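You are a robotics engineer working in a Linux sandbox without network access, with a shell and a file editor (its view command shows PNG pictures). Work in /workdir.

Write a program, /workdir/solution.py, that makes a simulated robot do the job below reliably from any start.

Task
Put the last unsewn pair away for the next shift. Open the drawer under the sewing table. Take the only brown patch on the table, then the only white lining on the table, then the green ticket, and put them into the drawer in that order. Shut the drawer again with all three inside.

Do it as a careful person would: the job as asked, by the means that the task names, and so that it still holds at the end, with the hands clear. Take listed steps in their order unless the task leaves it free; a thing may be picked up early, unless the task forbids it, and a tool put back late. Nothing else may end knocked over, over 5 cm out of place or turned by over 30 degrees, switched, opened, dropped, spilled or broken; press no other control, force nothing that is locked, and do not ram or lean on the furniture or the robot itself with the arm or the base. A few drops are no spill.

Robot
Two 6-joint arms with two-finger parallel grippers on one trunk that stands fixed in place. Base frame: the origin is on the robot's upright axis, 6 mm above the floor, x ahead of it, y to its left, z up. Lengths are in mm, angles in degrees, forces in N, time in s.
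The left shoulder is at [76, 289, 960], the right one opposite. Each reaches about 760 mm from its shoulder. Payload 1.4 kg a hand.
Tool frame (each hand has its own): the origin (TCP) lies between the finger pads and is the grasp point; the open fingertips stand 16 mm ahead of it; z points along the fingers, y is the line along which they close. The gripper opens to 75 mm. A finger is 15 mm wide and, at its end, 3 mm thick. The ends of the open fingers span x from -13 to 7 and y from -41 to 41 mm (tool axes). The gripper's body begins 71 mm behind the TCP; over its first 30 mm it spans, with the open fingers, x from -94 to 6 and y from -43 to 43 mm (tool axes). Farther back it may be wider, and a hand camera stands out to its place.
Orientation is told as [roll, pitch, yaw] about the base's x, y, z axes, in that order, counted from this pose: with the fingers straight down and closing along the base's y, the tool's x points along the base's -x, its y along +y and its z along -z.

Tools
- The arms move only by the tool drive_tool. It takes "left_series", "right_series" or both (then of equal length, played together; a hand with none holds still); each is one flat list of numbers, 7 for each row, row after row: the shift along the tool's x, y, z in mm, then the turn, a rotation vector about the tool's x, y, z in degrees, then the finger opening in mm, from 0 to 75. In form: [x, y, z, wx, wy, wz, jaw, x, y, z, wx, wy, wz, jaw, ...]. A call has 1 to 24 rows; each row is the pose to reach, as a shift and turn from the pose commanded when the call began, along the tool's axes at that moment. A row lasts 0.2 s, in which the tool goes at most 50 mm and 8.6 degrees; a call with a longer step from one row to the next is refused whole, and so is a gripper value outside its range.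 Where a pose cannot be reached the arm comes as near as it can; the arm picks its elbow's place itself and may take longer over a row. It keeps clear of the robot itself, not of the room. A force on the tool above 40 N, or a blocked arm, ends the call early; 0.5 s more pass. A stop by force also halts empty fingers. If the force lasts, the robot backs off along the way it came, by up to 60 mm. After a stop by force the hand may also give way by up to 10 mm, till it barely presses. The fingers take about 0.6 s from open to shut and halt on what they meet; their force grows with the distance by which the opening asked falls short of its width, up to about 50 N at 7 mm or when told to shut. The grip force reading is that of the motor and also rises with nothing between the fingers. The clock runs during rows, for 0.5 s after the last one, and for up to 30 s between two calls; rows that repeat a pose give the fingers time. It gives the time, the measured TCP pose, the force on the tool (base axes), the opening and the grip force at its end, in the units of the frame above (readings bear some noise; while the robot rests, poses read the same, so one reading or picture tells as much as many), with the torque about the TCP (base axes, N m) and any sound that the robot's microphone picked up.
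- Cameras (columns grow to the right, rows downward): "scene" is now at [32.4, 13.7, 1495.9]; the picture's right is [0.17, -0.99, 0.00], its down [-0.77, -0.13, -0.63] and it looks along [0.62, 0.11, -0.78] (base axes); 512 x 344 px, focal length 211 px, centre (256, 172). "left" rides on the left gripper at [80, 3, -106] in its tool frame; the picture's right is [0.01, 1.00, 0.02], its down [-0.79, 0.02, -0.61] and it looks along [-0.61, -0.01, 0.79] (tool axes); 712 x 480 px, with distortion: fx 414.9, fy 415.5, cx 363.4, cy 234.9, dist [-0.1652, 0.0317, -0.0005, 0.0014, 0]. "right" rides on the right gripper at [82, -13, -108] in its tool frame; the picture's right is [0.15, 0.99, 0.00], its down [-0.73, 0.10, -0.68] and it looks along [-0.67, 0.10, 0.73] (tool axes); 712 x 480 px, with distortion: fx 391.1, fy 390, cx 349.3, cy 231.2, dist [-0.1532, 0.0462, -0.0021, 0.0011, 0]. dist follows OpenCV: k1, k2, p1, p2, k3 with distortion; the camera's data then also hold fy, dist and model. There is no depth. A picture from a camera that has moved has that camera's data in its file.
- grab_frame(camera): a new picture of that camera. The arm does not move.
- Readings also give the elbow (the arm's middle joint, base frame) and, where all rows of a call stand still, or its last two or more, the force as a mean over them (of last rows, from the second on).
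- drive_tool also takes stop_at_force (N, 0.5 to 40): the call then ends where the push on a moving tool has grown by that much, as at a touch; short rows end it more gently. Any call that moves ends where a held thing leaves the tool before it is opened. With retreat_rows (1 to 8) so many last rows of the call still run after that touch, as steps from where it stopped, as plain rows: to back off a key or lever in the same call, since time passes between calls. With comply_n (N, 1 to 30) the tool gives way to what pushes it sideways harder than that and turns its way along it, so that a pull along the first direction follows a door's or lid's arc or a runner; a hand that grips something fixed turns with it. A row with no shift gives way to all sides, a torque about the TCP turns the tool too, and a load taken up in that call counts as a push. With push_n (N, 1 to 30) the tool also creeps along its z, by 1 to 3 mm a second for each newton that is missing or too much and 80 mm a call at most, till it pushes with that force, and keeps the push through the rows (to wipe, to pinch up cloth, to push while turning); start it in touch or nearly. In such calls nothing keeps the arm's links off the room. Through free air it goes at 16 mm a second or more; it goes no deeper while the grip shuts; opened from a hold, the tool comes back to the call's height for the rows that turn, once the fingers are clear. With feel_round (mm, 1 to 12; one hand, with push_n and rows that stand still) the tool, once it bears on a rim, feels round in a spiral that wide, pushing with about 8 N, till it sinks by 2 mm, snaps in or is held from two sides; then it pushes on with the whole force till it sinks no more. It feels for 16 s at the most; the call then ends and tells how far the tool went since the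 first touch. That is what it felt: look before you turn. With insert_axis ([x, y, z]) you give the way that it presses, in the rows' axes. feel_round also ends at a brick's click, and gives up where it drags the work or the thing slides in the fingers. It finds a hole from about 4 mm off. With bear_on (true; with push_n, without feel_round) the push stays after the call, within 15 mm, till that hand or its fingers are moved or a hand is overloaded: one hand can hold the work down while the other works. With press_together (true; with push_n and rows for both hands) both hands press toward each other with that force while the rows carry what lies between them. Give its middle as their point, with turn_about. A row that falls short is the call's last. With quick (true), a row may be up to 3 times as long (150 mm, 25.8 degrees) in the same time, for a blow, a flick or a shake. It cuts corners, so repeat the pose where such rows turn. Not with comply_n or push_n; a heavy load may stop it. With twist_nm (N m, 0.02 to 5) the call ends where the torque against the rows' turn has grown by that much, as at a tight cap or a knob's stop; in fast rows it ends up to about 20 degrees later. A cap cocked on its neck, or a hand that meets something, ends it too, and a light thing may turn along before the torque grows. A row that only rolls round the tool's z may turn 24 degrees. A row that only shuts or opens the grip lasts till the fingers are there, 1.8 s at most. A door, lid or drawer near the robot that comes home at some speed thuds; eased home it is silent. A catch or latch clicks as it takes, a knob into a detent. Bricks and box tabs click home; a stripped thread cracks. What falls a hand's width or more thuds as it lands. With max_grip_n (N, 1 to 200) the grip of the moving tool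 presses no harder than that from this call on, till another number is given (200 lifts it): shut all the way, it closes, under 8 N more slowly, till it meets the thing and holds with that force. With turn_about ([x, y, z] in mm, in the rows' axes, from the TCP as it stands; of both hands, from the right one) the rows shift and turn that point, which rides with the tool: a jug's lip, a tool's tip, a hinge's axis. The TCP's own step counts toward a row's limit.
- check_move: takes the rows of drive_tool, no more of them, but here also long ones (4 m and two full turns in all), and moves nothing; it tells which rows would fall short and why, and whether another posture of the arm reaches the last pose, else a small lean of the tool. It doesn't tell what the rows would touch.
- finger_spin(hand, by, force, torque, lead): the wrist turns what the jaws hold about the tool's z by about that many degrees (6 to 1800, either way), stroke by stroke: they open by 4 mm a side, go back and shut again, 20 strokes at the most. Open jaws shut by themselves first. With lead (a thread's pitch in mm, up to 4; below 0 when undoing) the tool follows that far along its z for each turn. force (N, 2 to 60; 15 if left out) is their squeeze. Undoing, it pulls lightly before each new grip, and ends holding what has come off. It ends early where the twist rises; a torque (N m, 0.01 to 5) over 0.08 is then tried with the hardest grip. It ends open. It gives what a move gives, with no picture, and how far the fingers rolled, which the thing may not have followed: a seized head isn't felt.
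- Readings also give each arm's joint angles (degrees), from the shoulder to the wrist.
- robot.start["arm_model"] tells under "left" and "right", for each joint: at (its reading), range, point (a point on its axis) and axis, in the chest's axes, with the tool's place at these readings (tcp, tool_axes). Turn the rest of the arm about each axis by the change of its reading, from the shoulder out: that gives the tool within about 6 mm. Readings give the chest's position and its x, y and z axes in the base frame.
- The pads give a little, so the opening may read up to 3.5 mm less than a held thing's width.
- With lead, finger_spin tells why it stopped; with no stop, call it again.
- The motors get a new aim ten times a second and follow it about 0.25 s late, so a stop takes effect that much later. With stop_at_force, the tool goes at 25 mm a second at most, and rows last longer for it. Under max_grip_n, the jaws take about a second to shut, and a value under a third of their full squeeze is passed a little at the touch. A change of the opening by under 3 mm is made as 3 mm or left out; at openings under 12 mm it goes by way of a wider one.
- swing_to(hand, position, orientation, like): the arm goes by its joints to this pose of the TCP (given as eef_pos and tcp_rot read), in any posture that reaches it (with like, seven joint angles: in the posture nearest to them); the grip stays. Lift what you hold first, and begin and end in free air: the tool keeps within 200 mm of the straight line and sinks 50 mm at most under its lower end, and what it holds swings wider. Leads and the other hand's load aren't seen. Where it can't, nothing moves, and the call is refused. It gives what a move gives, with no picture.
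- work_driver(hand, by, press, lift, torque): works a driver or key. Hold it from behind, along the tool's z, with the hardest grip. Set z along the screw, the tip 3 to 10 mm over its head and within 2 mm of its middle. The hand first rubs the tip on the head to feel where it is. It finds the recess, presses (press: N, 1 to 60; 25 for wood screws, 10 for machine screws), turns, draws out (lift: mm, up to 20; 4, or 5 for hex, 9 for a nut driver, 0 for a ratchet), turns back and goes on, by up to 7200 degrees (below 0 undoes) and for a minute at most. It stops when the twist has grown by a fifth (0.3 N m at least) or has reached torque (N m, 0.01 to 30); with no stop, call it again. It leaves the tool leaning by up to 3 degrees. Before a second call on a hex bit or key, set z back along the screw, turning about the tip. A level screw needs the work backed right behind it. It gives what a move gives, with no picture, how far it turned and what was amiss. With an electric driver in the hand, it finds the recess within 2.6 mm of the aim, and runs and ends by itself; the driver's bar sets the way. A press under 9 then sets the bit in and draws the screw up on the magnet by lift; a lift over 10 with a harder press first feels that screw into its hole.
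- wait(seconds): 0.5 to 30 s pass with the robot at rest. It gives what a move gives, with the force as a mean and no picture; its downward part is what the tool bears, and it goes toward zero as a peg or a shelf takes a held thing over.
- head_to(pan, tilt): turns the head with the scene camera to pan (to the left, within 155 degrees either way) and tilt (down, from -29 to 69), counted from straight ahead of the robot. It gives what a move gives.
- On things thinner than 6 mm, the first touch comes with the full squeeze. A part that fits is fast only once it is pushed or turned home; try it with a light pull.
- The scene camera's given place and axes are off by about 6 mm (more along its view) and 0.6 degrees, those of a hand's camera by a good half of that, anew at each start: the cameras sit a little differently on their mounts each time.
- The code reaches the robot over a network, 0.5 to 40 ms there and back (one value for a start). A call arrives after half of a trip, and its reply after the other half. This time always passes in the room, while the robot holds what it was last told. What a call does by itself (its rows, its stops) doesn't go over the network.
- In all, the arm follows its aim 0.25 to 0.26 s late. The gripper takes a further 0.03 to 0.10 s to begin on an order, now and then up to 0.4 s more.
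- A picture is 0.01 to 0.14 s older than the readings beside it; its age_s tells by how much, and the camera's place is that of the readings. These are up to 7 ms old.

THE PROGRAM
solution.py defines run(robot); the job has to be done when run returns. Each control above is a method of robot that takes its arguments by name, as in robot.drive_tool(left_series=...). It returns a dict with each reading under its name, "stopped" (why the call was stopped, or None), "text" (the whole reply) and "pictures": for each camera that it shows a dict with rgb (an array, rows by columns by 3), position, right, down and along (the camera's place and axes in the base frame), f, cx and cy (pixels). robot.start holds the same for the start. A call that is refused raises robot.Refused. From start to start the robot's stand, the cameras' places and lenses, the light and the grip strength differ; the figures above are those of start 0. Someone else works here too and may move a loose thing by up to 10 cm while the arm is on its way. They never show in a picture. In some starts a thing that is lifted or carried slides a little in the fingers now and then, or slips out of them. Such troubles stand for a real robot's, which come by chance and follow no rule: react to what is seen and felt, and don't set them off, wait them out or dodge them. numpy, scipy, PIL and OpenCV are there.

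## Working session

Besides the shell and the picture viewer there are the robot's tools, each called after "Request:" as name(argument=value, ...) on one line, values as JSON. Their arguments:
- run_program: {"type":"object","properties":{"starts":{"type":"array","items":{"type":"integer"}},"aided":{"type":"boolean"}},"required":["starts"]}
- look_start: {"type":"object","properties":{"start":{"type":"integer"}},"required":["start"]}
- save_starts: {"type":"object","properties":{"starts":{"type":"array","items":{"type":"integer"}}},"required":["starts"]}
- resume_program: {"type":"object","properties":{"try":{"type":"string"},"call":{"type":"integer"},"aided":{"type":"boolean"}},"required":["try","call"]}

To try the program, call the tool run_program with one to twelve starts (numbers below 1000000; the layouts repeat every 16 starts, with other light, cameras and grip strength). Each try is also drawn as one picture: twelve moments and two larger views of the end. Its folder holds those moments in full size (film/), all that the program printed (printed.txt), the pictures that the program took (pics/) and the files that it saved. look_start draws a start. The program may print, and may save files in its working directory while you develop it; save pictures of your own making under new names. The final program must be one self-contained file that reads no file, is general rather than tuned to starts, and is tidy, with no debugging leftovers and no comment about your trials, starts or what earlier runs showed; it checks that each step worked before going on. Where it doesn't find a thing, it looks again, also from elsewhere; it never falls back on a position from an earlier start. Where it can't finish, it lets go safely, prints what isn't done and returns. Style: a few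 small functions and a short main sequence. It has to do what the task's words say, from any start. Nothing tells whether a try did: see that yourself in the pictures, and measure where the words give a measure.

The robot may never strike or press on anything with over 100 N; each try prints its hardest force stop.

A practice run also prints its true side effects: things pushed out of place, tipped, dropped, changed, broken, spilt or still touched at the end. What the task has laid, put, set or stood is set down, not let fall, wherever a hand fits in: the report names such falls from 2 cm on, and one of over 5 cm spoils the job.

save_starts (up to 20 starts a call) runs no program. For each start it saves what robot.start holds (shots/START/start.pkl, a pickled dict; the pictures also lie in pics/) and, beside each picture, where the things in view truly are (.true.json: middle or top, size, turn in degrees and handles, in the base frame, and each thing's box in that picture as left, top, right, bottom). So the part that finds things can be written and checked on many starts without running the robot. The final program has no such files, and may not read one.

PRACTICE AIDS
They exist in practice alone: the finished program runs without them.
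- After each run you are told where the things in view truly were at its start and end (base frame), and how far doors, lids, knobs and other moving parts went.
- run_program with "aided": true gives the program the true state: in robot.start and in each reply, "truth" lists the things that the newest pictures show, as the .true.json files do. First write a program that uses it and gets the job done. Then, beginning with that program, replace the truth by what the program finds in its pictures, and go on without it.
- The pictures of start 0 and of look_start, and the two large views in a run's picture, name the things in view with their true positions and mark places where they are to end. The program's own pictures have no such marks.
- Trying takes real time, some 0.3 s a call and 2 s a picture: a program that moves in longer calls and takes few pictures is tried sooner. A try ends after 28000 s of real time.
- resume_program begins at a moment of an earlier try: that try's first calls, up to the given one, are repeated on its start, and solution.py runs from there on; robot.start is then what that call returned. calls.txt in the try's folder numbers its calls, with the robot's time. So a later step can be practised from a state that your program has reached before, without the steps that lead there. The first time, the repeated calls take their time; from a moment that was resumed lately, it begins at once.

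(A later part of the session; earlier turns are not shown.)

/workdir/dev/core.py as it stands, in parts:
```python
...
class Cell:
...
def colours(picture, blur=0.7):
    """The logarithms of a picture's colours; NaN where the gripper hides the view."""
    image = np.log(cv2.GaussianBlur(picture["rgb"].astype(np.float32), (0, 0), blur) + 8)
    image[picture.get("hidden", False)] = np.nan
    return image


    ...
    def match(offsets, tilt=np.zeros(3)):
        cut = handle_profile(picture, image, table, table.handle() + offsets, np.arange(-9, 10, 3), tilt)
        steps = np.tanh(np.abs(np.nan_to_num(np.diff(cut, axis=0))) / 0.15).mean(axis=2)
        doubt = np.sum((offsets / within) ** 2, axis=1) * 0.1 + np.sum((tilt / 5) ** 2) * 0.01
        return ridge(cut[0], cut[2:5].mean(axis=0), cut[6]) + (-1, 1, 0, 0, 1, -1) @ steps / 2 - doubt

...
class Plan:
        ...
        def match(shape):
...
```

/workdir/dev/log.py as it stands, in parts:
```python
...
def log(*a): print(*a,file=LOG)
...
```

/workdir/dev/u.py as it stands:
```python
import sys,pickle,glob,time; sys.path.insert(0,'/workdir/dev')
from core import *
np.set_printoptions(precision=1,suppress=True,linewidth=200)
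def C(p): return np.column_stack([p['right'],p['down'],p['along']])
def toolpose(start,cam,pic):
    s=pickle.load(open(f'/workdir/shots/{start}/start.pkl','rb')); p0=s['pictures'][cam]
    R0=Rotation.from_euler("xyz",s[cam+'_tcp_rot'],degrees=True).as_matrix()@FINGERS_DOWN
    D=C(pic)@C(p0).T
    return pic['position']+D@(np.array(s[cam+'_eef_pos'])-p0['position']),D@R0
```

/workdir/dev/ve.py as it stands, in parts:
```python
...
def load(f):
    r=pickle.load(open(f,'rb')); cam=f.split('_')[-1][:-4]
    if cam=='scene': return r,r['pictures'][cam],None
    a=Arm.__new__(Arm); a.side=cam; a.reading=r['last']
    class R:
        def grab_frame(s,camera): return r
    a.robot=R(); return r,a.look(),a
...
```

Request:
run_program(starts=[0,1,2,4,5,6], aided=true)

```text
start 0: the program ran to its end; ended at 308 s after 229 calls; force stops 0; side effects: none; picture: runs/010_start0/film.png
truly, at the start (base frame, mm): table drawer middle [726.0, -92.0, 659.0], slid to 0.0 (shut 0.0, open 230.0); brown patch middle [639.0, -218.0, 755.0], its own corners [[592.0, -144.0, 755.0], [575.0, -278.0, 755.0], [687.0, -292.0, 755.0], [704.0, -157.0, 755.0]], 100% lying open; white lining middle [626.0, 72.0, 755.0], its own corners [[570.0, 136.0, 755.0], [573.0, 5.0, 755.0], [686.0, 13.0, 755.0], [678.0, 139.0, 755.0]], 100% lying open; green bundle ticket middle [688.0, -63.0, 755.0], its own corners [[682.0, -28.0, 755.0], [651.0, -69.0, 755.0], [694.0, -98.0, 755.0], [725.0, -56.0, 755.0]], 100% lying open; upper tension knob middle [695.0, -435.0, 979.0], turned to -0.0 degrees (shut -180.0, open 180.0); needle bar middle [765.0, -380.0, 831.0], slid to 0.0 (shut -1.0, open 32.0); bobbin slide plate middle [763.0, -340.0, 755.0], slid to 0.0 (shut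 0.0, open 50.0); foot pressure knob middle [787.0, -376.0, 1026.0], turned to 0.0 degrees (shut -180.0, open 180.0); presser foot middle [777.0, -379.0, 796.0], slid to 12.0 (shut 0.0, open 12.0); grey tie strip middle [749.0, -102.0, 756.0], its own corners [[691.0, -100.0, 755.0], [802.0, 6.0, 755.0], [813.0, -3.0, 755.0], [703.0, -94.0, 755.0]], 100% lying open
truly, at the end (base frame, mm): table drawer middle [726.0, -92.0, 659.0], slid to 0.1 (shut 0.0, open 230.0); brown patch middle [725.0, -85.0, 650.0], its own corners [[680.0, -10.0, 651.0], [660.0, -143.0, 658.0], [771.0, -160.0, 647.0], [791.0, -26.0, 647.0]], 100% lying open; white lining middle [717.0, -95.0, 653.0], its own corners [[640.0, -62.0, 665.0], [699.0, -178.0, 656.0], [796.0, -120.0, 648.0], [734.0, -12.0, 648.0]], 100% lying open; green bundle ticket middle [767.0, -93.0, 650.0], its own corners [[793.0, -69.0, 649.0], [742.0, -65.0, 651.0], [740.0, -116.0, 651.0], [792.0, -121.0, 649.0]], 100% lying open
truly, parts that move: table drawer slides from 0 (shut) to 230 (open) mm: 0 at the start, 0 to 215.2 on the way, 0.1 at the end; upper tension knob turns from -180 (shut) to 180 (open) degrees: -0 at the start, -0 to -0 on the way, -0 at the end; needle bar slides from -1 (shut) to 32 (open) mm: 0 at the start, 0 to 0 on the way, 0 at the end; bobbin slide plate slides from 0 (shut) to 50 (open) mm: 0 at the start, 0 to 0 on the way, 0 at the end; foot pressure knob turns from -180 (shut) to 180 (open) degrees: 0 at the start, 0 to 0 on the way, 0 at the end; presser foot slides from 0 (shut) to 12 (open) mm: 12 at the start, 12 to 12 on the way, 12 at the end; stitch length dial turns from -90 (shut) to 90 (open) degrees: -30 at the start, -30 to -30 on the way, -30 at the end; reverse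 lever turns from 0 (shut) to 25 (open) degrees: -0 at the start, -0 to -0 on the way, -0 at the end
The patch, the lining and the ticket lie in the shut drawer.

start 1: the program ran to its end; ended at 278 s after 229 calls; force stops 0; side effects: none; picture: runs/010_start1/film.png
truly, at the start (base frame, mm): table drawer middle [531.0, 47.0, 656.0], slid to 38.8 (shut 0.0, open 230.0); brown patch middle [576.0, -77.0, 752.0], its own corners [[492.0, -53.0, 752.0], [567.0, -165.0, 752.0], [660.0, -102.0, 752.0], [585.0, 10.0, 752.0]], 100% lying open; white lining middle [376.0, 133.0, 752.0], its own corners [[292.0, 145.0, 752.0], [380.0, 47.0, 752.0], [460.0, 128.0, 752.0], [372.0, 218.0, 752.0]], 100% lying open; green bundle ticket middle [511.0, 72.0, 752.0], its own corners [[484.0, 94.0, 752.0], [488.0, 42.0, 752.0], [539.0, 49.0, 752.0], [535.0, 101.0, 752.0]], 100% lying open; silver bobbin middle [408.0, 10.0, 649.0], turned -15.0 degrees; silver bobbin middle [436.0, -19.0, 649.0], turned 15.0 degrees; silver bobbin middle [380.0, 38.0, 649.0], turned -45.0 degrees; white tailor chalk middle [506.0, -76.0, 647.0], turned -45.0 degrees; grey tie strip middle [583.0, 82.0, 753.0], its own corners [[538.0, 45.0, 752.0], [553.0, 198.0, 752.0], [566.0, 198.0, 752.0], [543.0, 58.0, 752.0]], 100% lying open; thread take-up lever middle [750.0, -159.0, 984.0], turned to 0.0 degrees (shut -2.0, open 58.0)
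truly, at the end (base frame, mm): table drawer middle [559.0, 74.0, 656.0], slid to 0.0 (shut 0.0, open 230.0); brown patch middle [552.0, 58.0, 648.0], its own corners [[471.0, 92.0, 653.0], [534.0, -28.0, 651.0], [633.0, 24.0, 645.0], [570.0, 144.0, 644.0]], 100% lying open; white lining middle [567.0, 49.0, 650.0], its own corners [[492.0, 11.0, 658.0], [619.0, -19.0, 651.0], [638.0, 93.0, 644.0], [514.0, 115.0, 647.0]], 100% lying open; green bundle ticket middle [573.0, 63.0, 649.0], its own corners [[538.0, 69.0, 651.0], [567.0, 26.0, 652.0], [608.0, 57.0, 647.0], [579.0, 100.0, 647.0]], 100% lying open
truly, parts that move: table drawer slides from 0 (shut) to 230 (open) mm: 38.8 at the start, -0 to 210 on the way, 0 at the end; thread take-up lever turns from -2 (shut) to 58 (open) degrees: 0 at the start, 0 to 0 on the way, 0 at the end; bobbin slide plate slides from 0 (shut) to 50 (open) mm: 0 at the start, 0 to 0 on the way, 0 at the end; upper tension knob turns from -180 (shut) to 180 (open) degrees: -0 at the start, -0 to -0 on the way, -0 at the end; feed dog slides from -5 (shut) to 5 (open) mm: 0 at the start, 0 to 0 on the way, 0 at the end; presser foot slides from 0 (shut) to 12 (open) mm: 12 at the start, 12 to 12 on the way, 12 at the end; foot pressure knob turns from -180 (shut) to 180 (open) degrees: 0 at the start, 0 to 0 on the way, 0 at the end; foot lifter lever turns from 0 (shut) to 80 (open) degrees: 80 at the start, 80 to 80 on the way, 80 at the end
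The patch, the lining and the ticket lie in the shut drawer.

start 2: the program ran to its end; ended at 282 s after 221 calls; force stops 0; side effects: none; picture: runs/010_start2/film.png
truly, at the start (base frame, mm): table drawer middle [656.0, 17.0, 661.0], slid to 40.1 (shut 0.0, open 230.0); brown patch middle [704.0, -106.0, 758.0], its own corners [[619.0, -82.0, 758.0], [696.0, -193.0, 758.0], [789.0, -129.0, 758.0], [711.0, -18.0, 758.0]], 100% lying open; white lining middle [501.0, 102.0, 757.0], its own corners [[416.0, 113.0, 757.0], [506.0, 16.0, 757.0], [585.0, 98.0, 757.0], [496.0, 186.0, 757.0]], 100% lying open; green bundle ticket middle [637.0, 43.0, 757.0], its own corners [[609.0, 65.0, 757.0], [614.0, 13.0, 757.0], [665.0, 21.0, 757.0], [660.0, 72.0, 757.0]], 100% lying open; silver bobbin middle [505.0, 6.0, 654.0], turned -45.0 degrees; silver bobbin middle [533.0, -22.0, 654.0], turned -15.0 degrees; gold bobbin middle [565.0, 10.0, 654.0], turned -25.0 degrees; silver bobbin middle [562.0, -50.0, 654.0], turned 15.0 degrees; gold bobbin middle [593.0, -18.0, 654.0], turned -5.0 degrees
truly, at the end (base frame, mm): table drawer middle [684.0, 46.0, 661.0], slid to 0.0 (shut 0.0, open 230.0); brown patch middle [684.0, 12.0, 654.0], its own corners [[601.0, 40.0, 662.0], [672.0, -74.0, 657.0], [767.0, -15.0, 650.0], [695.0, 99.0, 650.0]], 100% lying open; white lining middle [688.0, 17.0, 656.0], its own corners [[605.0, 29.0, 664.0], [692.0, -68.0, 657.0], [772.0, 12.0, 650.0], [684.0, 101.0, 651.0]], 100% lying open; green bundle ticket middle [773.0, 22.0, 651.0], its own corners [[752.0, -7.0, 653.0], [804.0, 0.0, 650.0], [795.0, 50.0, 649.0], [743.0, 44.0, 652.0]], 100% lying open
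truly, parts that move: table drawer slides from 0 (shut) to 230 (open) mm: 40.1 at the start, -0 to 216.5 on the way, 0 at the end; main tension knob turns from -180 (shut) to 180 (open) degrees: 0 at the start, 0 to 0 on the way, 0 at the end; bobbin slide plate slides from 0 (shut) to 50 (open) mm: 0 at the start, 0 to 0 on the way, 0 at the end; presser foot slides from 0 (shut) to 12 (open) mm: 12 at the start, 12 to 12 on the way, 12 at the end; foot lifter lever turns from 0 (shut) to 80 (open) degrees: 80 at the start, 80 to 80 on the way, 80 at the end; foot pressure knob turns from -180 (shut) to 180 (open) degrees: 0 at the start, 0 to 0 on the way, 0 at the end; needle bar slides from -1 (shut) to 32 (open) mm: 0 at the start, 0 to 0 on the way, 0 at the end; feed dog slides from -5 (shut) to 5 (open) mm: 0 at the start, 0 to 0 on the way, 0 at the end
The patch, the lining and the ticket lie in the shut drawer.

start 4: the program ran to its end; ended at 278 s after 225 calls; force stops 0; side effects: none; picture: runs/010_start4/film.png
truly, at the start (base frame, mm): table drawer middle [547.0, 79.0, 655.0], slid to 37.9 (shut 0.0, open 230.0); brown patch middle [602.0, -41.0, 751.0], its own corners [[516.0, -24.0, 751.0], [601.0, -129.0, 751.0], [688.0, -58.0, 751.0], [603.0, 47.0, 752.0]], 100% lying open; white lining middle [384.0, 149.0, 751.0], its own corners [[299.0, 154.0, 751.0], [395.0, 65.0, 751.0], [468.0, 153.0, 751.0], [372.0, 234.0, 751.0]], 100% lying open; green bundle ticket middle [524.0, 101.0, 751.0], its own corners [[494.0, 121.0, 751.0], [503.0, 70.0, 751.0], [553.0, 82.0, 751.0], [544.0, 133.0, 751.0]], 100% lying open; grey tie strip middle [595.0, 118.0, 753.0], its own corners [[553.0, 77.0, 751.0], [553.0, 231.0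, 751.0], [567.0, 232.0, 751.0], [557.0, 91.0, 751.0]], 100% lying open; silver bobbin middle [396.0, 56.0, 648.0], turned -40.0 degrees; silver bobbin middle [427.0, 30.0, 648.0], turned -10.0 degrees; silver bobbin middle [458.0, 5.0, 648.0], turned 20.0 degrees; white tailor chalk middle [532.0, -45.0, 646.0], turned -40.0 degrees
truly, at the end (base frame, mm): table drawer middle [571.0, 108.0, 655.0], slid to 0.0 (shut 0.0, open 230.0); brown patch middle [585.0, 96.0, 647.0], its own corners [[506.0, 134.0, 646.0], [562.0, 11.0, 651.0], [664.0, 58.0, 644.0], [608.0, 181.0, 644.0]], 100% lying open; white lining middle [588.0, 79.0, 649.0], its own corners [[503.0, 76.0, 657.0], [607.0, -4.0, 651.0], [671.0, 89.0, 644.0], [568.0, 161.0, 645.0]], 100% lying open; green bundle ticket middle [596.0, 87.0, 649.0], its own corners [[561.0, 92.0, 651.0], [592.0, 50.0, 653.0], [631.0, 83.0, 647.0], [600.0, 125.0, 646.0]], 100% lying open
truly, parts that move: table drawer slides from 0 (shut) to 230 (open) mm: 37.9 at the start, -0 to 206.2 on the way, 0 at the end; main tension knob turns from -180 (shut) to 180 (open) degrees: 0 at the start, 0 to 0 on the way, 0 at the end; upper tension knob turns from -180 (shut) to 180 (open) degrees: -0 at the start, -0 to -0 on the way, -0 at the end; bobbin slide plate slides from 0 (shut) to 50 (open) mm: 0 at the start, 0 to 0 on the way, 0 at the end; presser foot slides from 0 (shut) to 12 (open) mm: 12 at the start, 12 to 12 on the way, 12 at the end; foot pressure knob turns from -180 (shut) to 180 (open) degrees: 0 at the start, 0 to 0 on the way, 0 at the end; needle bar slides from -1 (shut) to 32 (open) mm: 0 at the start, 0 to 0 on the way, 0 at the end; foot lifter lever turns from 0 (shut) to 80 (open) degrees: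 80 at the start, 80 to 80 on the way, 80 at the end
The patch, the lining and the ticket lie in the shut drawer.

start 5: the program ran to its end; ended at 503 s after 383 calls; force stops 1, the hardest at 44 N; side effects: none; picture: runs/010_start5/film.png
truly, at the start (base frame, mm): table drawer middle [538.0, 49.0, 664.0], slid to 44.5 (shut 0.0, open 230.0); brown patch middle [576.0, -75.0, 760.0], its own corners [[494.0, -43.0, 760.0], [559.0, -161.0, 760.0], [658.0, -107.0, 760.0], [592.0, 12.0, 760.0]], 100% lying open; white lining middle [395.0, 152.0, 760.0], its own corners [[312.0, 171.0, 760.0], [391.0, 66.0, 760.0], [478.0, 140.0, 760.0], [398.0, 237.0, 760.0]], 100% lying open; green bundle ticket middle [524.0, 79.0, 760.0], its own corners [[499.0, 104.0, 760.0], [498.0, 52.0, 760.0], [550.0, 55.0, 760.0], [550.0, 107.0, 760.0]], 100% lying open; silver bobbin middle [437.0, -8.0, 657.0], turned 10.0 degrees; silver bobbin middle [411.0, 23.0, 657.0], turned -20.0 degrees; silver bobbin middle [386.0, 54.0, 657.0], turned -50.0 degrees; white tailor chalk middle [502.0, -71.0, 655.0], turned -50.0 degrees; gold bobbin middle [472.0, 21.0, 657.0], turned -10.0 degrees; gold bobbin middle [446.0, 51.0, 657.0], turned -30.0 degrees; gold bobbin middle [421.0, 82.0, 657.0], turned -50.0 degrees; grey tie strip middle [597.0, 84.0, 761.0], its own corners [[549.0, 51.0, 760.0], [576.0, 202.0, 760.0], [590.0, 201.0, 760.0], [555.0, 63.0, 760.0]], 100% lying open; thread take-up lever middle [742.0, -171.0, 991.0], turned to 0.0 degrees (shut -2.0, open 58.0); upper tension knob middle [748.0, -218.0, 984.0], turned to -0.0 degrees (shut -180.0, open 180.0)
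truly, at the end (base frame, mm): table drawer middle [409.0, -57.0, 664.0], slid to 210.9 (shut 0.0, open 230.0); brown patch middle [400.0, -78.0, 657.0], its own corners [[322.0, -39.0, 663.0], [377.0, -162.0, 659.0], [479.0, -117.0, 653.0], [424.0, 7.0, 652.0]], 100% lying open; drawer under the table top [382.0, -80.0, 652.0], turned -50.0 degrees; white lining middle [402.0, -77.0, 658.0], its own corners [[319.0, -62.0, 666.0], [403.0, -162.0, 660.0], [486.0, -85.0, 653.0], [401.0, 7.0, 653.0]], 100% lying open; green bundle ticket middle [495.0, 40.0, 760.0], its own corners [[460.0, 47.0, 760.0], [489.0, 3.0, 760.0], [530.0, 34.0, 760.0], [502.0, 77.0, 760.0]], 100% lying open
truly, parts that move: table drawer slides from 0 (shut) to 230 (open) mm: 44.5 at the start, 43.8 to 210.9 on the way, 210.9 at the end; thread take-up lever turns from -2 (shut) to 58 (open) degrees: 0 at the start, 0 to 0 on the way, 0 at the end; upper tension knob turns from -180 (shut) to 180 (open) degrees: -0 at the start, -0 to -0 on the way, -0 at the end; main tension knob turns from -180 (shut) to 180 (open) degrees: 0 at the start, 0 to 0 on the way, 0 at the end; bobbin slide plate slides from 0 (shut) to 50 (open) mm: 0 at the start, 0 to 0 on the way, 0 at the end; foot pressure knob turns from -180 (shut) to 180 (open) degrees: 0 at the start, 0 to 0 on the way, 0 at the end; needle bar slides from -1 (shut) to 32 (open) mm: 0 at the start, 0 to 0 on the way, 0 at the end; presser foot slides from 0 (shut) to 12 (open) mm: 12 at the start, 12 to 12 on the way, 12 at the end
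Stopped: the left arm was stopped on its way. Not done: put the green ticket in, shut the drawer.

start 6: the program ran to its end; ended at 275 s after 225 calls; force stops 0; side effects: none; picture: runs/010_start6/film.png
truly, at the start (base frame, mm): table drawer middle [556.0, 31.0, 672.0], slid to 36.3 (shut 0.0, open 230.0); brown patch middle [599.0, -95.0, 769.0], its own corners [[515.0, -71.0, 769.0], [591.0, -183.0, 769.0], [684.0, -119.0, 769.0], [608.0, -7.0, 769.0]], 100% lying open; white lining middle [398.0, 114.0, 769.0], its own corners [[314.0, 126.0, 769.0], [402.0, 29.0, 769.0], [482.0, 110.0, 769.0], [394.0, 199.0, 769.0]], 100% lying open; green bundle ticket middle [534.0, 54.0, 769.0], its own corners [[506.0, 76.0, 769.0], [510.0, 24.0, 769.0], [561.0, 32.0, 769.0], [557.0, 83.0, 769.0]], 100% lying open; silver bobbin middle [404.0, 21.0, 666.0], turned -45.0 degrees; silver bobbin middle [432.0, -7.0, 666.0], turned -15.0 degrees; grey tie strip middle [606.0, 65.0, 770.0], its own corners [[561.0, 28.0, 769.0], [574.0, 181.0, 769.0], [588.0, 181.0, 769.0], [566.0, 41.0, 769.0]], 100% lying open; silver bobbin middle [461.0, -35.0, 666.0], turned 15.0 degrees
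truly, at the end (base frame, mm): table drawer middle [581.0, 57.0, 672.0], slid to 0.0 (shut 0.0, open 230.0); brown patch middle [575.0, 18.0, 666.0], its own corners [[489.0, 35.0, 674.0], [574.0, -70.0, 668.0], [661.0, 0.0, 661.0], [576.0, 105.0, 661.0]], 100% lying open; white lining middle [564.0, 29.0, 668.0], its own corners [[479.0, 33.0, 675.0], [577.0, -55.0, 669.0], [648.0, 33.0, 662.0], [551.0, 113.0, 662.0]], 100% lying open; green bundle ticket middle [580.0, 38.0, 668.0], its own corners [[553.0, 61.0, 668.0], [557.0, 10.0, 675.0], [608.0, 16.0, 667.0], [604.0, 67.0, 664.0]], 100% lying open
truly, parts that move: table drawer slides from 0 (shut) to 230 (open) mm: 36.3 at the start, -0 to 199.7 on the way, 0 at the end; main tension knob turns from -180 (shut) to 180 (open) degrees: 0 at the start, 0 to 0 on the way, 0 at the end; bobbin slide plate slides from 0 (shut) to 50 (open) mm: 0 at the start, 0 to 0 on the way, 0 at the end; foot pressure knob turns from -180 (shut) to 180 (open) degrees: 0 at the start, 0 to 0 on the way, 0 at the end; needle bar slides from -1 (shut) to 32 (open) mm: 0 at the start, 0 to 0 on the way, 0 at the end; presser foot slides from 0 (shut) to 12 (open) mm: 12 at the start, 12 to 12 on the way, 12 at the end; feed dog slides from -5 (shut) to 5 (open) mm: 0 at the start, 0 to 0 on the way, 0 at the end
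The patch, the lining and the ticket lie in the shut drawer.
```

```bash
cd /workdir && cat > dev/dg.py <<'E'
# digest of run logs
import sys,re,glob,numpy as np
def nums(s): return [np.array(x.split(),float) for x in re.findall(r'\[([^\]]*)\]',s)]
for a in sys.argv[1:]:
  for d in sorted(glob.glob('/workdir/runs/'+a+'*' if '_' not in a else '/workdir/runs/'+a)):
    L=open(d+'/log.txt').read().split('\n'); out=[]; last={}; cur=None; n=0
    for i,l in enumerate(L):
        m=re.match(r'(\d+) ',l)
        if m: n=m.group(1)
        m=re.match(r'    TRUE (brown|white|green)',l)
        if m:
            p=nums(l); k=m.group(1); last[k]=p
        if '> choose' in l and 'edge' not in l:
            w=l.split(); k='H' if 'handle' in l else 'T' if 'rim' in l else 'S'
            out.append(('\n  ' if k!='T' else '')+f"{n}:{k}{'l' if ' left ' in l else 'r'}{','.join('%d'%x for x in nums(l)[0])}")
            if k=='T' and cur in last: out.append('over=%d'%-min(c[0] for c in last[cur][1:]))
        if '> in_drawer' in l:
            cur=l.split()[2]
            if 'True' in l: out.append(f'IN {cur}'+(f' {np.round(last[cur][0]).astype(int)}' if cur in last else ''))
        if '> find_handle' in l: out.append('h'+l.split()[2])
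        if '> find_pull' in l and 'None' in l: out.append('pullNone')
        if 'NONE' in l: out.append(f'{n}:NONE')
        if '> crossing None' in l: out.append(f'{n}:noCross')
        if '> find_edge' in l and 'None' in l and any('take PIC' in x for x in L[i-2:i]): out.append(f'{n}:noEdge')
        if ' take/grip ' in l or 'grip_handle/grip' in l: out.append('w'+l.split(' w ')[1].split()[0])
        if '!!' in l or 'REFUSED' in l: out.append(f"{n}:!!{l.split()[2]} {l.split('!!')[-1][:70]}")
    print(d.split('/')[-1],*out)
E
python3 dev/dg.py 010
```

```text
Traceback (most recent call last):
  File "/workdir/dev/dg.py", line 25, in <module>
    if ' take/grip ' in l or 'grip_handle/grip' in l: out.append('w'+l.split(' w ')[1].split()[0])
                                                                     ~~~~~~~~~~~~~~^^^
IndexError: list index out of range
```

```bash
cd /workdir && sed -i "s/if ' take\/grip ' in l or 'grip_handle\/grip' in l:/if (' take\/grip ' in l or 'grip_handle\/grip' in l) and 'PIC' not in l:/" dev/dg.py; python3 dev/dg.py 010
```

```text
010_start0 
  6:Hr215,42,70,0,-90 h0.89 h0.83 w8.7 
  25:Sr65,0,50 50:Tr-95,24,0,-90,-115,70 over=18 w1.7 IN brown [ -50    8 -105] 
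  80:Sl65,-15,-50 104:Tr94,18,0,90,-115,70 over=21 w1.7 IN white [ -59   -2 -102] 
  138:Sr45,15,50 
  159:Sr45,0,65 188:NONE 191:NONE IN green [ -10   -4 -105] 
  194:Hr0,70,42,0,-90 h0.86 h0.49 w17.4 
  208:Hl0,70,42,-15,90 h1.73 h1.59 w9.8 222:!!move_drawer/touch/shift  heard: thud
010_start1 
  6:Hr215,42,35,30,90 h1.37 h1.40 w9.6 
  23:Sr65,0,35 46:Tr-89,24,0,90,-115,70 over=19 w1.6 IN brown [ -54   -8 -104] 
  76:Sr75,0,35 110:Tr10,30,0,90,-115,70 over=20 w1.6 IN white [ -49  -24 -103] 
  139:Sr65,0,35 177:Tr-40,24,0,90,-70,50 over=18 w1.2 IN green [ -43  -18 -103] 
  208:Hr0,80,42,15,90 h1.66 h1.57 w9.6
010_start2 
  6:Hr215,42,50,0,90 h1.20 h1.18 w9.8 
  24:Sr55,-15,-65 52:Tr-66,18,0,90,-115,70 over=28 w1.7 IN brown [ -74  -23 -103] 
  82:Sl75,-15,35 110:Tr96,24,0,90,-115,70 over=11 w1.6 IN white [ -69  -23 -101] 
  143:Sl75,-30,-35 175:Tr27,18,0,90,-70,50 over=13 w0.0 w56.0 IN green [  -5  -80 -106] 
  200:Hr0,50,42,0,90 h1.29 h1.25 w9.0 214:!!move_drawer/touch/shift  heard: thud
010_start4 
  6:Hr215,42,35,15,90 h1.53 h1.45 w9.6 
  24:Sr65,-15,-35 48:Tr-68,18,0,90,-100,70 over=18 w1.6 IN brown [ -48  -18 -104] 
  79:Sl75,0,35 107:Tr68,30,0,90,-100,70 over=10 w1.2 IN white [ -60  -31 -102] 
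  140:Sl75,-15,35 170:Tr24,24,0,90,-70,60 over=19 w1.2 IN green [ -41  -32 -102] 
  204:Hr0,70,42,15,90 h1.55 h1.61 w9.6 217:!!move_drawer/touch/shift  heard: thud
010_start5 
  6:Hr215,50,80,15,-90 h1.41 h1.12 w8.9 
  24:Sr65,0,-35 50:Tr-92,30,0,90,-115,70 over=27 w1.7 IN brown [ -67  -10 -103] 
  81:Sr65,0,35 115:Tl26,18,-15,90,-115,70 over=13 w53.5 w55.8 
  143:Sr75,0,-35 146:NONE 173:Tl10,18,-15,90,-100,60 over=22 w53.1 w56.1 
  202:Sl85,0,-35 205:NONE 225:Tl-4,18,-15,90,-115,70 over=15 w52.5 w55.8 
  251:Sl75,-15,35 268:Tr-10,30,0,90,-115,70 over=20 w1.3 IN white [ -65  -11 -102] 
  300:Sl75,-15,35 
  337:Sr75,0,35 361:Tl15,18,-15,90,-70,60 over=13 w0.0 w56.4 377:!!take  left hand out of reach, approached as far as the arm can: row 2 (row  378:!!use/park/travel  stops so far: 1, the hardest at 44 N stopped in row 10 (left hand): t 379:!!let_go/relax  stops so far: 1, the hardest at 44 N 380:!!let_go/grip  stops so far: 1, the hardest at 44 N 381:!!let_go/shift  stops so far: 1, the hardest at 44 N 382:!!use/park/travel  stops so far: 1, the hardest at 44 N 383:!!use/park/travel  stops so far: 1, the hardest at 44 N
010_start6 
  6:Hr215,42,35,30,90 h1.32 h1.31 w12.2 
  24:Sr65,0,-35 
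  27:Sr65,-15,-50 46:Tr-86,24,0,90,-100,70 over=17 w1.6 IN brown [ -66  -23 -102] 76:NONE 
  79:Sl75,-15,35 103:Tr40,30,0,90,-100,70 over=10 w1.6 IN white [ -66   -7 -100] 
  136:Sl75,-15,15 170:Tr3,30,0,90,-70,50 over=20 w1.4 IN green [ -48  -12 -100] 
  205:Hr0,70,42,15,90 h1.74 h1.61 w9.9 218:!!move_drawer/touch/shift  heard: thud
```

```bash
cd /workdir && cat > dev/lg.sh <<'E'
# lg.sh run from to : compact part of a log
awk -v a=$2 -v b=$3 '/^[0-9]/{n=$1} n>=a&&n<=b' /workdir/runs/$1/log.txt | grep -v ' PIC ' | sed -E 's/^([0-9]+) [0-9.]+ ([a-z_]*\/)*([a-z_]*\/[a-z_]*)/\1 \3/; s/    TRUE [a-z ]*/  T /; s/ +/ /g; s/\[ /[/g; s/ \]/]/g; s/([0-9])\.[0-9]?([] ])/\1\2/g' | cut -c1-${4:-130}
E
sh dev/lg.sh 010_start5 112 138; echo; sh dev/lg.sh 010_start5 358 378 260
```

```text
 T [45 21 0] top 1 1 [-6 89 0] [-10 -43 0] [103 -41 0] [102 85 0]
 > find_edge 0.26 0 0 [2 19 4]
 > outline white lining [-19 -46] [99 102] mid [40 28] 1.50 [115 146 -4]
113 slide_to_edge/relax r [53 19 3] aim [-2 0 -1] [61 0 35] F [2 1 0] w 0 39
114 slide_to_edge/shift r [50 20 32] aim [5 -1 10] [63 0 35] F [0 0 -3] w 0 39
 T [42 20 0] top 1 1 [-10 88 0] [-13 -43 -1] [100 -40 0] [99 85 0]
 > find_edge 0.30 0 -0 [2 20 4]
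 > outline white lining [-19 -48] [103 100] mid [42 26] 1.22 [121 149 -2]
 > choose the white lining's rim left [26 18 -15 90 -115 70] room 27
116 park/travel r [-235 -82 407] aim [-1 0 1] [51 -18 20] F [2 0 2] w 0 39
117 park/travel r [-514 -222 408] aim [1 0 -1] [98 -41 102] F [3 1 -3] w 0 39
118 take/travel l [220 181 223] aim [2 -1 -1] [43 11 57] F [1 -3 0] w 56 0
119 take/travel l [-48 22 34] aim [2 3 -5] [19 -15 89] F [2 4 3] w 56 0
 T [42 20 0] top 1 1 [-10 88 0] [-13 -43 -1] [100 -40 0] [99 85 0]
 > find_edge 0.29 -11 -2 [8 25 -10]
121 take/reach l [-47 25 -7] aim [1 0 -3] [19 -15 90] F [1 2 2] w 56 0
122 reach/shift l [-47 24 -11] aim [2 1 -3] [19 -15 90] F [3 6 4] w 56 0
123 take/reach l [-14 25 -15] aim [0 -1 5] [18 -15 90] F [-4 -6 -4] w 56 0
124 reach/shift l [-13 26 -13] aim [0 -2 7] [18 -15 90] F [-2 -4 -3] w 56 0
125 touch/shift l [-8 26 -11] aim [1 -2 5] [18 -15 90] F [-3 -4 -3] w 56 0
126 touch/shift l [-1 26 -11] aim [0 -2 5] [18 -15 90] F [-2 -2 -2] w 56 0
127 touch/shift l [5 27 -10] aim [0 -3 5] [17 -15 90] F [-3 -4 -3] w 56 0
128 touch/shift l [10 27 -11] aim [1 -2 5] [18 -15 90] F [-3 -5 -4] w 56 0
129 touch/shift l [15 27 -12] aim [1 -3 6] [18 -15 90] F [-2 -4 -3] w 56 0
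130 touch/shift l [21 27 -14] aim [2 -3 8] [18 -15 91] F [-3 -4 -4] w 56 0
131 touch/shift l [25 27 -15] aim [4 -3 9] [18 -15 91] F [0 1 -1] w 56 0
132 touch/shift l [30 27 -16] aim [4 -3 10] [19 -15 91] F [-3 -4 -4] w 56 1
133 touch/shift l [32 27 -16] aim [8 -3 11] [19 -15 91] F [-5 -3 -4] w 56 3
134 touch/shift l [33 26 -16] aim [13 -2 10] [18 -16 91] F [-6 -3 -4] w 56 4
135 178 take l [29 27 -17] aim [-7 -2 1] [19 -14 89] F [4 3 1] w 56 4
136 take/grip l [27 27 -17] aim [-6 -3 1] [16 -14 89] F [3 -2 -6] w 53 49
 T [52 11 0] top 1 1 [17 88 0] [-17 -39 -1] [95 -62 0] [121 61 0]
138 take/grip l [28 29 -17] aim [-7 -4 2] [15 -14 89] F [0 -2 -2] w 55 1

 T [18 10 0] top 0 1 [-6 35 0] [-9 -17 0] [42 -16 0] [46 35 0]
 > find_edge 0.45 0 0 [2 9 1]
 > outline green ticket [-8 -10] [40 38] mid [16 14]
359 slide_to_edge/relax r [21 10 2] aim [0 -1 -1] [70 1 35] F [5 0 -1] w 0 35
360 slide_to_edge/shift r [19 10 31] aim [5 -1 10] [71 1 35] F [-3 1 -2] w 0 35
 T [14 9 0] top 0 1 [-11 36 0] [-13 -16 0] [38 -16 0] [41 36 0]
 > find_edge 0.45 2 0 [4 10 1]
 > outline green ticket [-12 -10] [38 40] mid [13 15]
 > choose the green ticket's rim left [15 18 -15 90 -70 60] room 30
362 park/travel r [-319 -313 320] aim [-2 0 4] [75 -31 74] F [3 -1 -1] w 0 35
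363 park/travel r [-510 -226 405] aim [-3 4 2] [98 -41 102] F [0 -1 3] w 0 35
364 take/travel l [234 194 242] aim [3 -2 -4] [45 11 54] F [-3 9 -3] w 56 0
365 take/travel l [-47 15 44] aim [1 -1 -5] [19 -15 90] F [3 4 1] w 56 0
 T [14 9 0] top 0 1 [-11 36 0] [-13 -16 0] [38 -16 0] [41 36 0]
 > find_edge 0.49 -22 -1 [8 14 -12]
 > crossing -26.0
367 take/reach l [-48 -30 -3] aim [2 4 -8] [18 -16 89] F [1 2 2] w 56 0
368 reach/shift l [-46 -21 -20] aim [2 -2 2] [18 -15 90] F [-3 -1 -1] w 56 0
369 take/reach l [-26 -18 -23] aim [13 -9 12] [18 -16 92] F [-11 -7 -6] w 55 0
370 touch/shift l [-26 -18 -23] aim [19 -9 12] [18 -16 93] F [-11 -3 -4] w 55 0
371 touch/shift l [-25 -17 -23] aim [24 -10 12] [18 -17 93] F [-12 -2 -4] w 55 0
372 487 take l [-36 -26 23] aim [-1 0 0] [19 -15 90] F [2 5 0] w 56 0
373 take/grip l [-36 -27 23] aim [-1 0 0] [19 -15 90] F [-1 -3 0] w 0 27
 T [26 12 0] top 0 1 [-4 30 0] [8 -20 0] [57 -6 0] [46 44 0]
375 take/grip l [-36 -26 22] aim [-1 0 1] [19 -15 90] F [-1 -4 -1] w 56 0
 T [26 12 0] top 0 1 [-4 30 0] [8 -20 0] [57 -6 0] [46 44 0]
377 490 take l [-53 -29 28] aim [-36 2 -10] [19 -15 89] F [1 3 2] w 56 0 !! left hand out of reach, approached as far as the arm can: row 2 (row 2: the arm can't take that pose from this posture; short by 4 mm and 0 degrees)
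378 park/travel l [56 -7 55] aim [248 324 239] [69 -6 67] F [-3 7 0] w 60 0 !! stops so far: 1, the hardest at 44 N stopped in row 10 (left hand): the force on the tool passed its limit at 44 N (the readings are from after the stop); the commanded pose is now 
```

```bash
cd /workdir/dev && grep 'take PIC' ../runs/010_start5/log.txt | cut -d' ' -f1,2 | tr '\n' ' '; python3 ve.py 3 010_start5:$(grep ' take PIC' ../runs/010_start5/log.txt | cut -d' ' -f1 | tr '\n' ',')
```

```text
53 take 120 take 178 take 228 take 273 take 366 take 
```

View /workdir/dev/o.png

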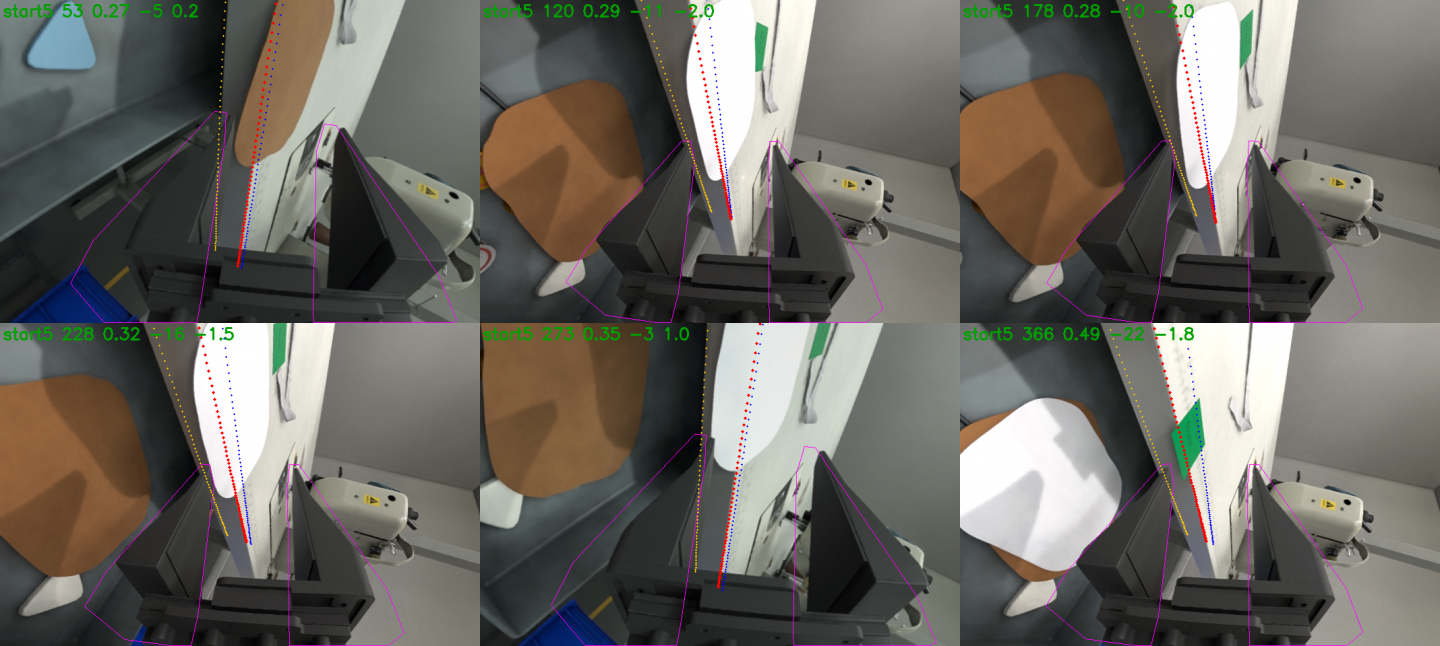

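```bash
cd /workdir && sh dev/lg.sh 010_start0 139 188 | grep -v touch/; echo; sh dev/lg.sh 010_start2 172 197
```

```text
139 press_on/travel r [-70 -44 361] aim [4 0 0] [48 10 14] F [-2 0 -2] w 0 38
140 press_on/travel r [139 31 75] aim [-3 -1 -12] [44 15 50] F [-8 0 2] w 0 39
 T [135 24 0] top 0 1 [139 60 0] [98 26 0] [133 -11 0] [173 22 0]
 > outline green ticket [100 -14] [164 50] mid [132 18]
142 slide_to_edge/press_on r [137 28 42] aim [-3 -2 -12] [44 15 50] F [1 1 2] w 0 38
143 press_on/shift r [132 27 32] aim [-2 -2 -6] [45 15 50] F [9 2 0] w 0 38
152 slide_to_edge/shift r [138 27 -2] aim [-7 -3 -14] [43 15 50] F [-4 0 3] w 0 39
 T [140 24 0] top 0 1 [148 59 0] [104 31 0] [134 -11 0] [178 17 0]
 > find_edge 0.01 31 -1 None
 > outline green ticket [106 -12] [132 28] mid [119 8]
154 slide_to_edge/relax r [139 28 -0] aim [-1 -1 -2] [43 15 50] F [5 0 0] w 0 39
155 slide_to_edge/shift r [138 28 24] aim [3 0 14] [44 15 50] F [4 1 -3] w 0 39
 T [140 24 0] top 0 1 [147 59 0] [104 31 0] [134 -11 0] [177 17 0]
 > find_edge 0.00 35 -8 None
 > outline green ticket [110 -16] [168 48] mid [139 16]
157 park/travel r [-254 -110 415] aim [-3 -1 -3] [48 8 -8] F [0 0 -3] w 0 39
158 park/travel r [-453 -417 411] aim [1 -2 1] [79 -40 73] F [2 1 -4] w 0 38
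 T 215.2
 T [-50 6 -104] top -95 1 [-90 85 -104] [-119 -47 -97] [-9 -71 -108] [19 62 -108]
 T [-58 -2 -101] top -89 1 [-134 35 -90] [-82 -84 -99] [19 -33 -107] [-37 79 -107]
 T [140 24 0] top 0 1 [147 59 0] [104 31 0] [134 -11 0] [177 17 0]
 > find_pull 213 0.96 [-227 0 -82]
 > in_drawer green ticket False
 > outline green ticket [110 -4] [172 52] mid [141 24]
 > choose the table's edge right [20 18 0 -90 -70 70] room 30
 > choose the piece right [45 0 65] room 30
160 press_on/travel r [-117 -41 379] aim [4 -1 1] [48 8 11] F [-1 0 -1] w 0 38
161 press_on/travel r [142 32 75] aim [-2 -2 -13] [44 1 65] F [-2 0 3] w 0 39
 T [140 24 0] top 0 1 [147 59 0] [104 31 0] [134 -11 0] [177 17 0]
 > outline green ticket [108 -16] [170 48] mid [139 16]
163 slide_to_edge/press_on r [141 29 41] aim [-1 -3 -12] [44 1 65] F [0 1 2] w 0 38
164 press_on/shift r [140 24 34] aim [-2 -2 -9] [44 0 65] F [-8 -1 2] w 0 39
173 slide_to_edge/shift r [145 26 -3] aim [-6 -4 -17] [43 1 65] F [-6 -1 4] w 0 39
 T [144 25 0] top 0 1 [152 60 0] [107 34 0] [136 -9 0] [181 17 0]
 > find_edge 0.00 38 8 None
 > outline green ticket [132 26] [160 50] mid [146 38]
175 slide_to_edge/shift r [118 25 -3] aim [-15 -3 -17] [41 1 66] F [7 3 0] w 0 39
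 T [120 22 0] top 0 1 [126 57 0] [83 28 0] [114 -13 0] [157 16 0]
 > find_edge 0.13 9 1 [9 25 -3]
 > outline green ticket [94 26] [126 52] mid [110 39]
177 slide_to_edge/shift r [99 25 -3] aim [-16 -3 -17] [42 1 66] F [6 1 -1] w 0 38
 T [100 22 0] top 0 1 [106 57 0] [63 28 0] [95 -13 0] [138 16 0]
 > find_edge 0.34 -3 -0 [6 27 -3]
 > outline green ticket [78 26] [108 50] mid [93 38]
179 slide_to_edge/shift r [79 25 -3] aim [-16 -3 -17] [41 1 66] F [8 3 -2] w 0 39
 T [81 22 0] top 0 1 [86 57 0] [43 28 0] [75 -13 0] [118 16 0]
 > find_edge 0.40 -1 0 [5 26 -3]
 > outline green ticket [58 26] [90 52] mid [74 39]
181 slide_to_edge/shift r [59 25 -4] aim [-15 -3 -16] [41 1 66] F [6 0 -1] w 0 38
 T [61 21 0] top 0 1 [66 58 0] [23 28 0] [55 -13 0] [98 16 0]
 > find_edge 0.44 -2 0 [3 26 -3]
 > outline green ticket [40 26] [70 52] mid [55 39]
183 slide_to_edge/shift r [39 26 -4] aim [-16 -4 -16] [41 1 66] F [5 1 0] w 0 39
 T [41 23 0] top 0 1 [47 58 0] [4 29 0] [36 -12 0] [79 17 0]
 > find_edge 0.43 -4 0 [-1 27 -3]
 > outline green ticket [22 28] [52 52] mid [37 40]
185 slide_to_edge/shift r [19 26 -4] aim [-16 -4 -16] [41 1 66] F [4 2 0] w 0 39
 T [21 23 0] top 0 1 [27 58 0] [-16 30 0] [16 -11 0] [59 17 0]
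 > find_edge 0.25 -7 -0 [-8 27 -3]
 > outline green ticket [10 28] [40 52] mid [25 40]
187 slide_to_edge/shift r [2 24 -10] aim [-10 -3 -10] [43 1 66] F [0 0 1] w 0 39
 T [-18 23 -25] top 4 0.71 [-14 58 -20] [-40 32 -56] [-23 -11 -33] [2 15 4]
 > find_edge 0.12 -3 1 [-11 25 -3]
 > outline green ticket NONE

 T [19 33 -0] top -0 1 [3 65 0] [-14 16 0] [36 2 0] [53 51 0]
 > find_edge 0.37 2 -0 [-6 41 2]
 > outline green ticket [-12 -2] [44 56] mid [16 27]
173 slide_to_edge/relax l [13 40 4] aim [0 1 -1] [74 -34 -36] F [0 -3 -1] w 0 35
174 slide_to_edge/shift l [15 45 29] aim [2 -5 14] [74 -32 -36] F [0 0 -3] w 0 35
 T [19 34 -0] top -0 1 [3 66 0] [-13 17 0] [36 4 0] [53 52 0]
 > find_edge 0.45 3 -0 [-2 45 2]
 > outline green ticket [-12 -2] [44 56] mid [16 27]
 > choose the green ticket's rim right [27 18 0 90 -70 50] room 30
176 park/travel l [307 446 305] aim [0 3 8] [52 -11 -24] F [-1 1 -3] w 0 35
177 park/travel l [162 684 409] aim [-2 1 2] [49 9 -10] F [-1 -1 -6] w 0 35
178 take/travel r [-199 -246 155] aim [2 3 -7] [36 -35 84] F [0 -1 3] w 56 0
179 take/travel r [-55 32 25] aim [0 2 -1] [18 -1 90] F [1 -1 3] w 56 0
 T [19 34 -0] top -0 1 [3 66 0] [-13 17 0] [36 4 0] [53 52 0]
 > find_edge 0.42 -5 1 [-0 33 -11]
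 > crossing 20.0
181 take/reach r [-55 29 -9] aim [0 -2 -2] [18 -1 90] F [-1 1 5] w 56 0
182 reach/shift r [-55 26 -11] aim [0 -1 -2] [18 -1 90] F [-1 1 4] w 56 0
183 take/reach r [-22 26 -5] aim [0 0 -5] [17 -1 90] F [-4 2 5] w 56 0
184 reach/shift r [-24 27 -14] aim [1 -1 -3] [18 0 90] F [-1 -1 3] w 56 0
185 touch/shift r [-17 26 -11] aim [1 1 -5] [17 -1 90] F [-2 1 3] w 56 0
186 touch/shift r [-10 26 -11] aim [0 1 -5] [17 -1 90] F [-3 0 3] w 56 0
187 touch/shift r [-3 26 -10] aim [-1 0 -6] [17 0 90] F [-1 1 3] w 56 0
188 touch/shift r [1 26 -11] aim [0 1 -5] [17 -1 90] F [-5 1 4] w 56 0
189 touch/shift r [8 25 -9] aim [-2 1 -7] [17 -1 89] F [-3 2 4] w 56 0
190 touch/shift r [10 25 -9] aim [3 2 -7] [17 -1 90] F [-8 2 6] w 56 0
191 touch/shift r [11 24 -10] aim [8 2 -6] [17 0 90] F [-15 2 8] w 56 0
192 238 take r [-4 31 -17] aim [4 -5 10] [19 0 91] F [2 -2 -4] w 56 0
193 take/grip r [-3 30 -15] aim [3 -4 8] [19 0 91] F [3 -2 -4] w 0 42
 T [-23 44 7] top 24 1 [-1 67 -8] [-5 15 -6] [-46 22 24] [-43 74 21]
195 take/grip r [-3 30 -15] aim [3 -4 8] [19 0 91] F [0 0 0] w 56 0
 T [-3 45 27] top 43 1 [17 70 13] [17 19 13] [-25 22 43] [-26 73 42]
197 243 take r [-53 30 -18] aim [1 -3 7] [19 -1 91] F [2 0 -3] w 56 0
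```

```bash
cd /workdir/dev && for r in 0 1 2 4 5 6; do echo -n "$r: "; awk '/in_drawer green/{g=1} g&&/see_overhang PIC/{printf $1" "}' ../runs/010_start$r/log.txt; echo; done; python3 ve.py 4 010_start0:153,174,184,186 010_start1:174 010_start2:172 010_start4:167 010_start6:167; python3 -c "
import cv2; i=cv2.imread('o.png'); cv2.imwrite('o.png',cv2.resize(i,None,fx=.8,fy=.8,interpolation=cv2.INTER_AREA))"
```

```text
0: 153 156 174 176 178 180 182 184 186 188 191 
1: 154 156 158 160 162 164 166 168 170 172 174 177 
2: 158 160 162 164 166 168 170 172 175 
4: 155 157 159 161 163 165 167 170 
5: 315 317 319 321 323 325 327 329 331 334 352 354 356 358 361 
6: 151 153 155 157 159 161 163 165 167 170 
```

View /workdir/dev/o.png

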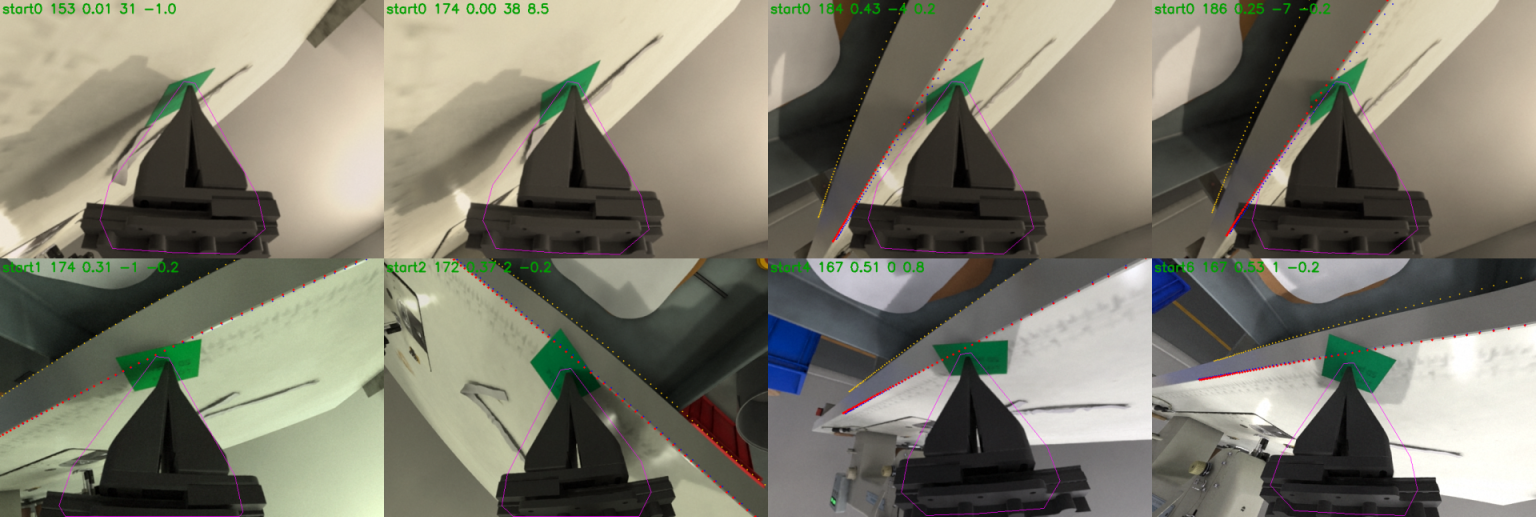

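```bash
cd /workdir/dev && cat > t.py <<'E'
from ve import *
r,p,a=load('/workdir/runs/010_start0/f186_right.pkl')
c=colours(p); ref=np.nanmedian(c[30:120,450:560].reshape(-1,3),0)
np.set_printoptions(precision=2)
for x in range(285,385,8): v=c[165,x]-ref; print(x,p['rgb'][165,x],'g-r %.2f g-b %.2f g %.2f'%(v[1]-v[0],v[1]-v[2],v[1]))
E
python3 t.py
```

```text
285 [79 74 62] g-r -0.02 g-b 0.02 g -0.98
293 [70 68 58] g-r 0.01 g-b 0.01 g -1.06
301 [66 64 53] g-r 0.01 g-b 0.03 g -1.12
309 [58 61 49] g-r 0.11 g-b 0.07 g -1.13
317 [23 94 52] g-r 1.19 g-b 0.39 g -0.77
325 [20 90 48] g-r 1.27 g-b 0.41 g -0.79
333 [21 65 35] g-r nan g-b nan g nan
341 [24 78 44] g-r nan g-b nan g nan
349 [32 39 27] g-r nan g-b nan g nan
357 [35 48 31] g-r nan g-b nan g nan
365 [ 44 137  77] g-r nan g-b nan g nan
373 [ 47 139  80] g-r 1.01 g-b 0.38 g -0.39
381 [206 196 166] g-r -0.00 g-b 0.02 g -0.06
```

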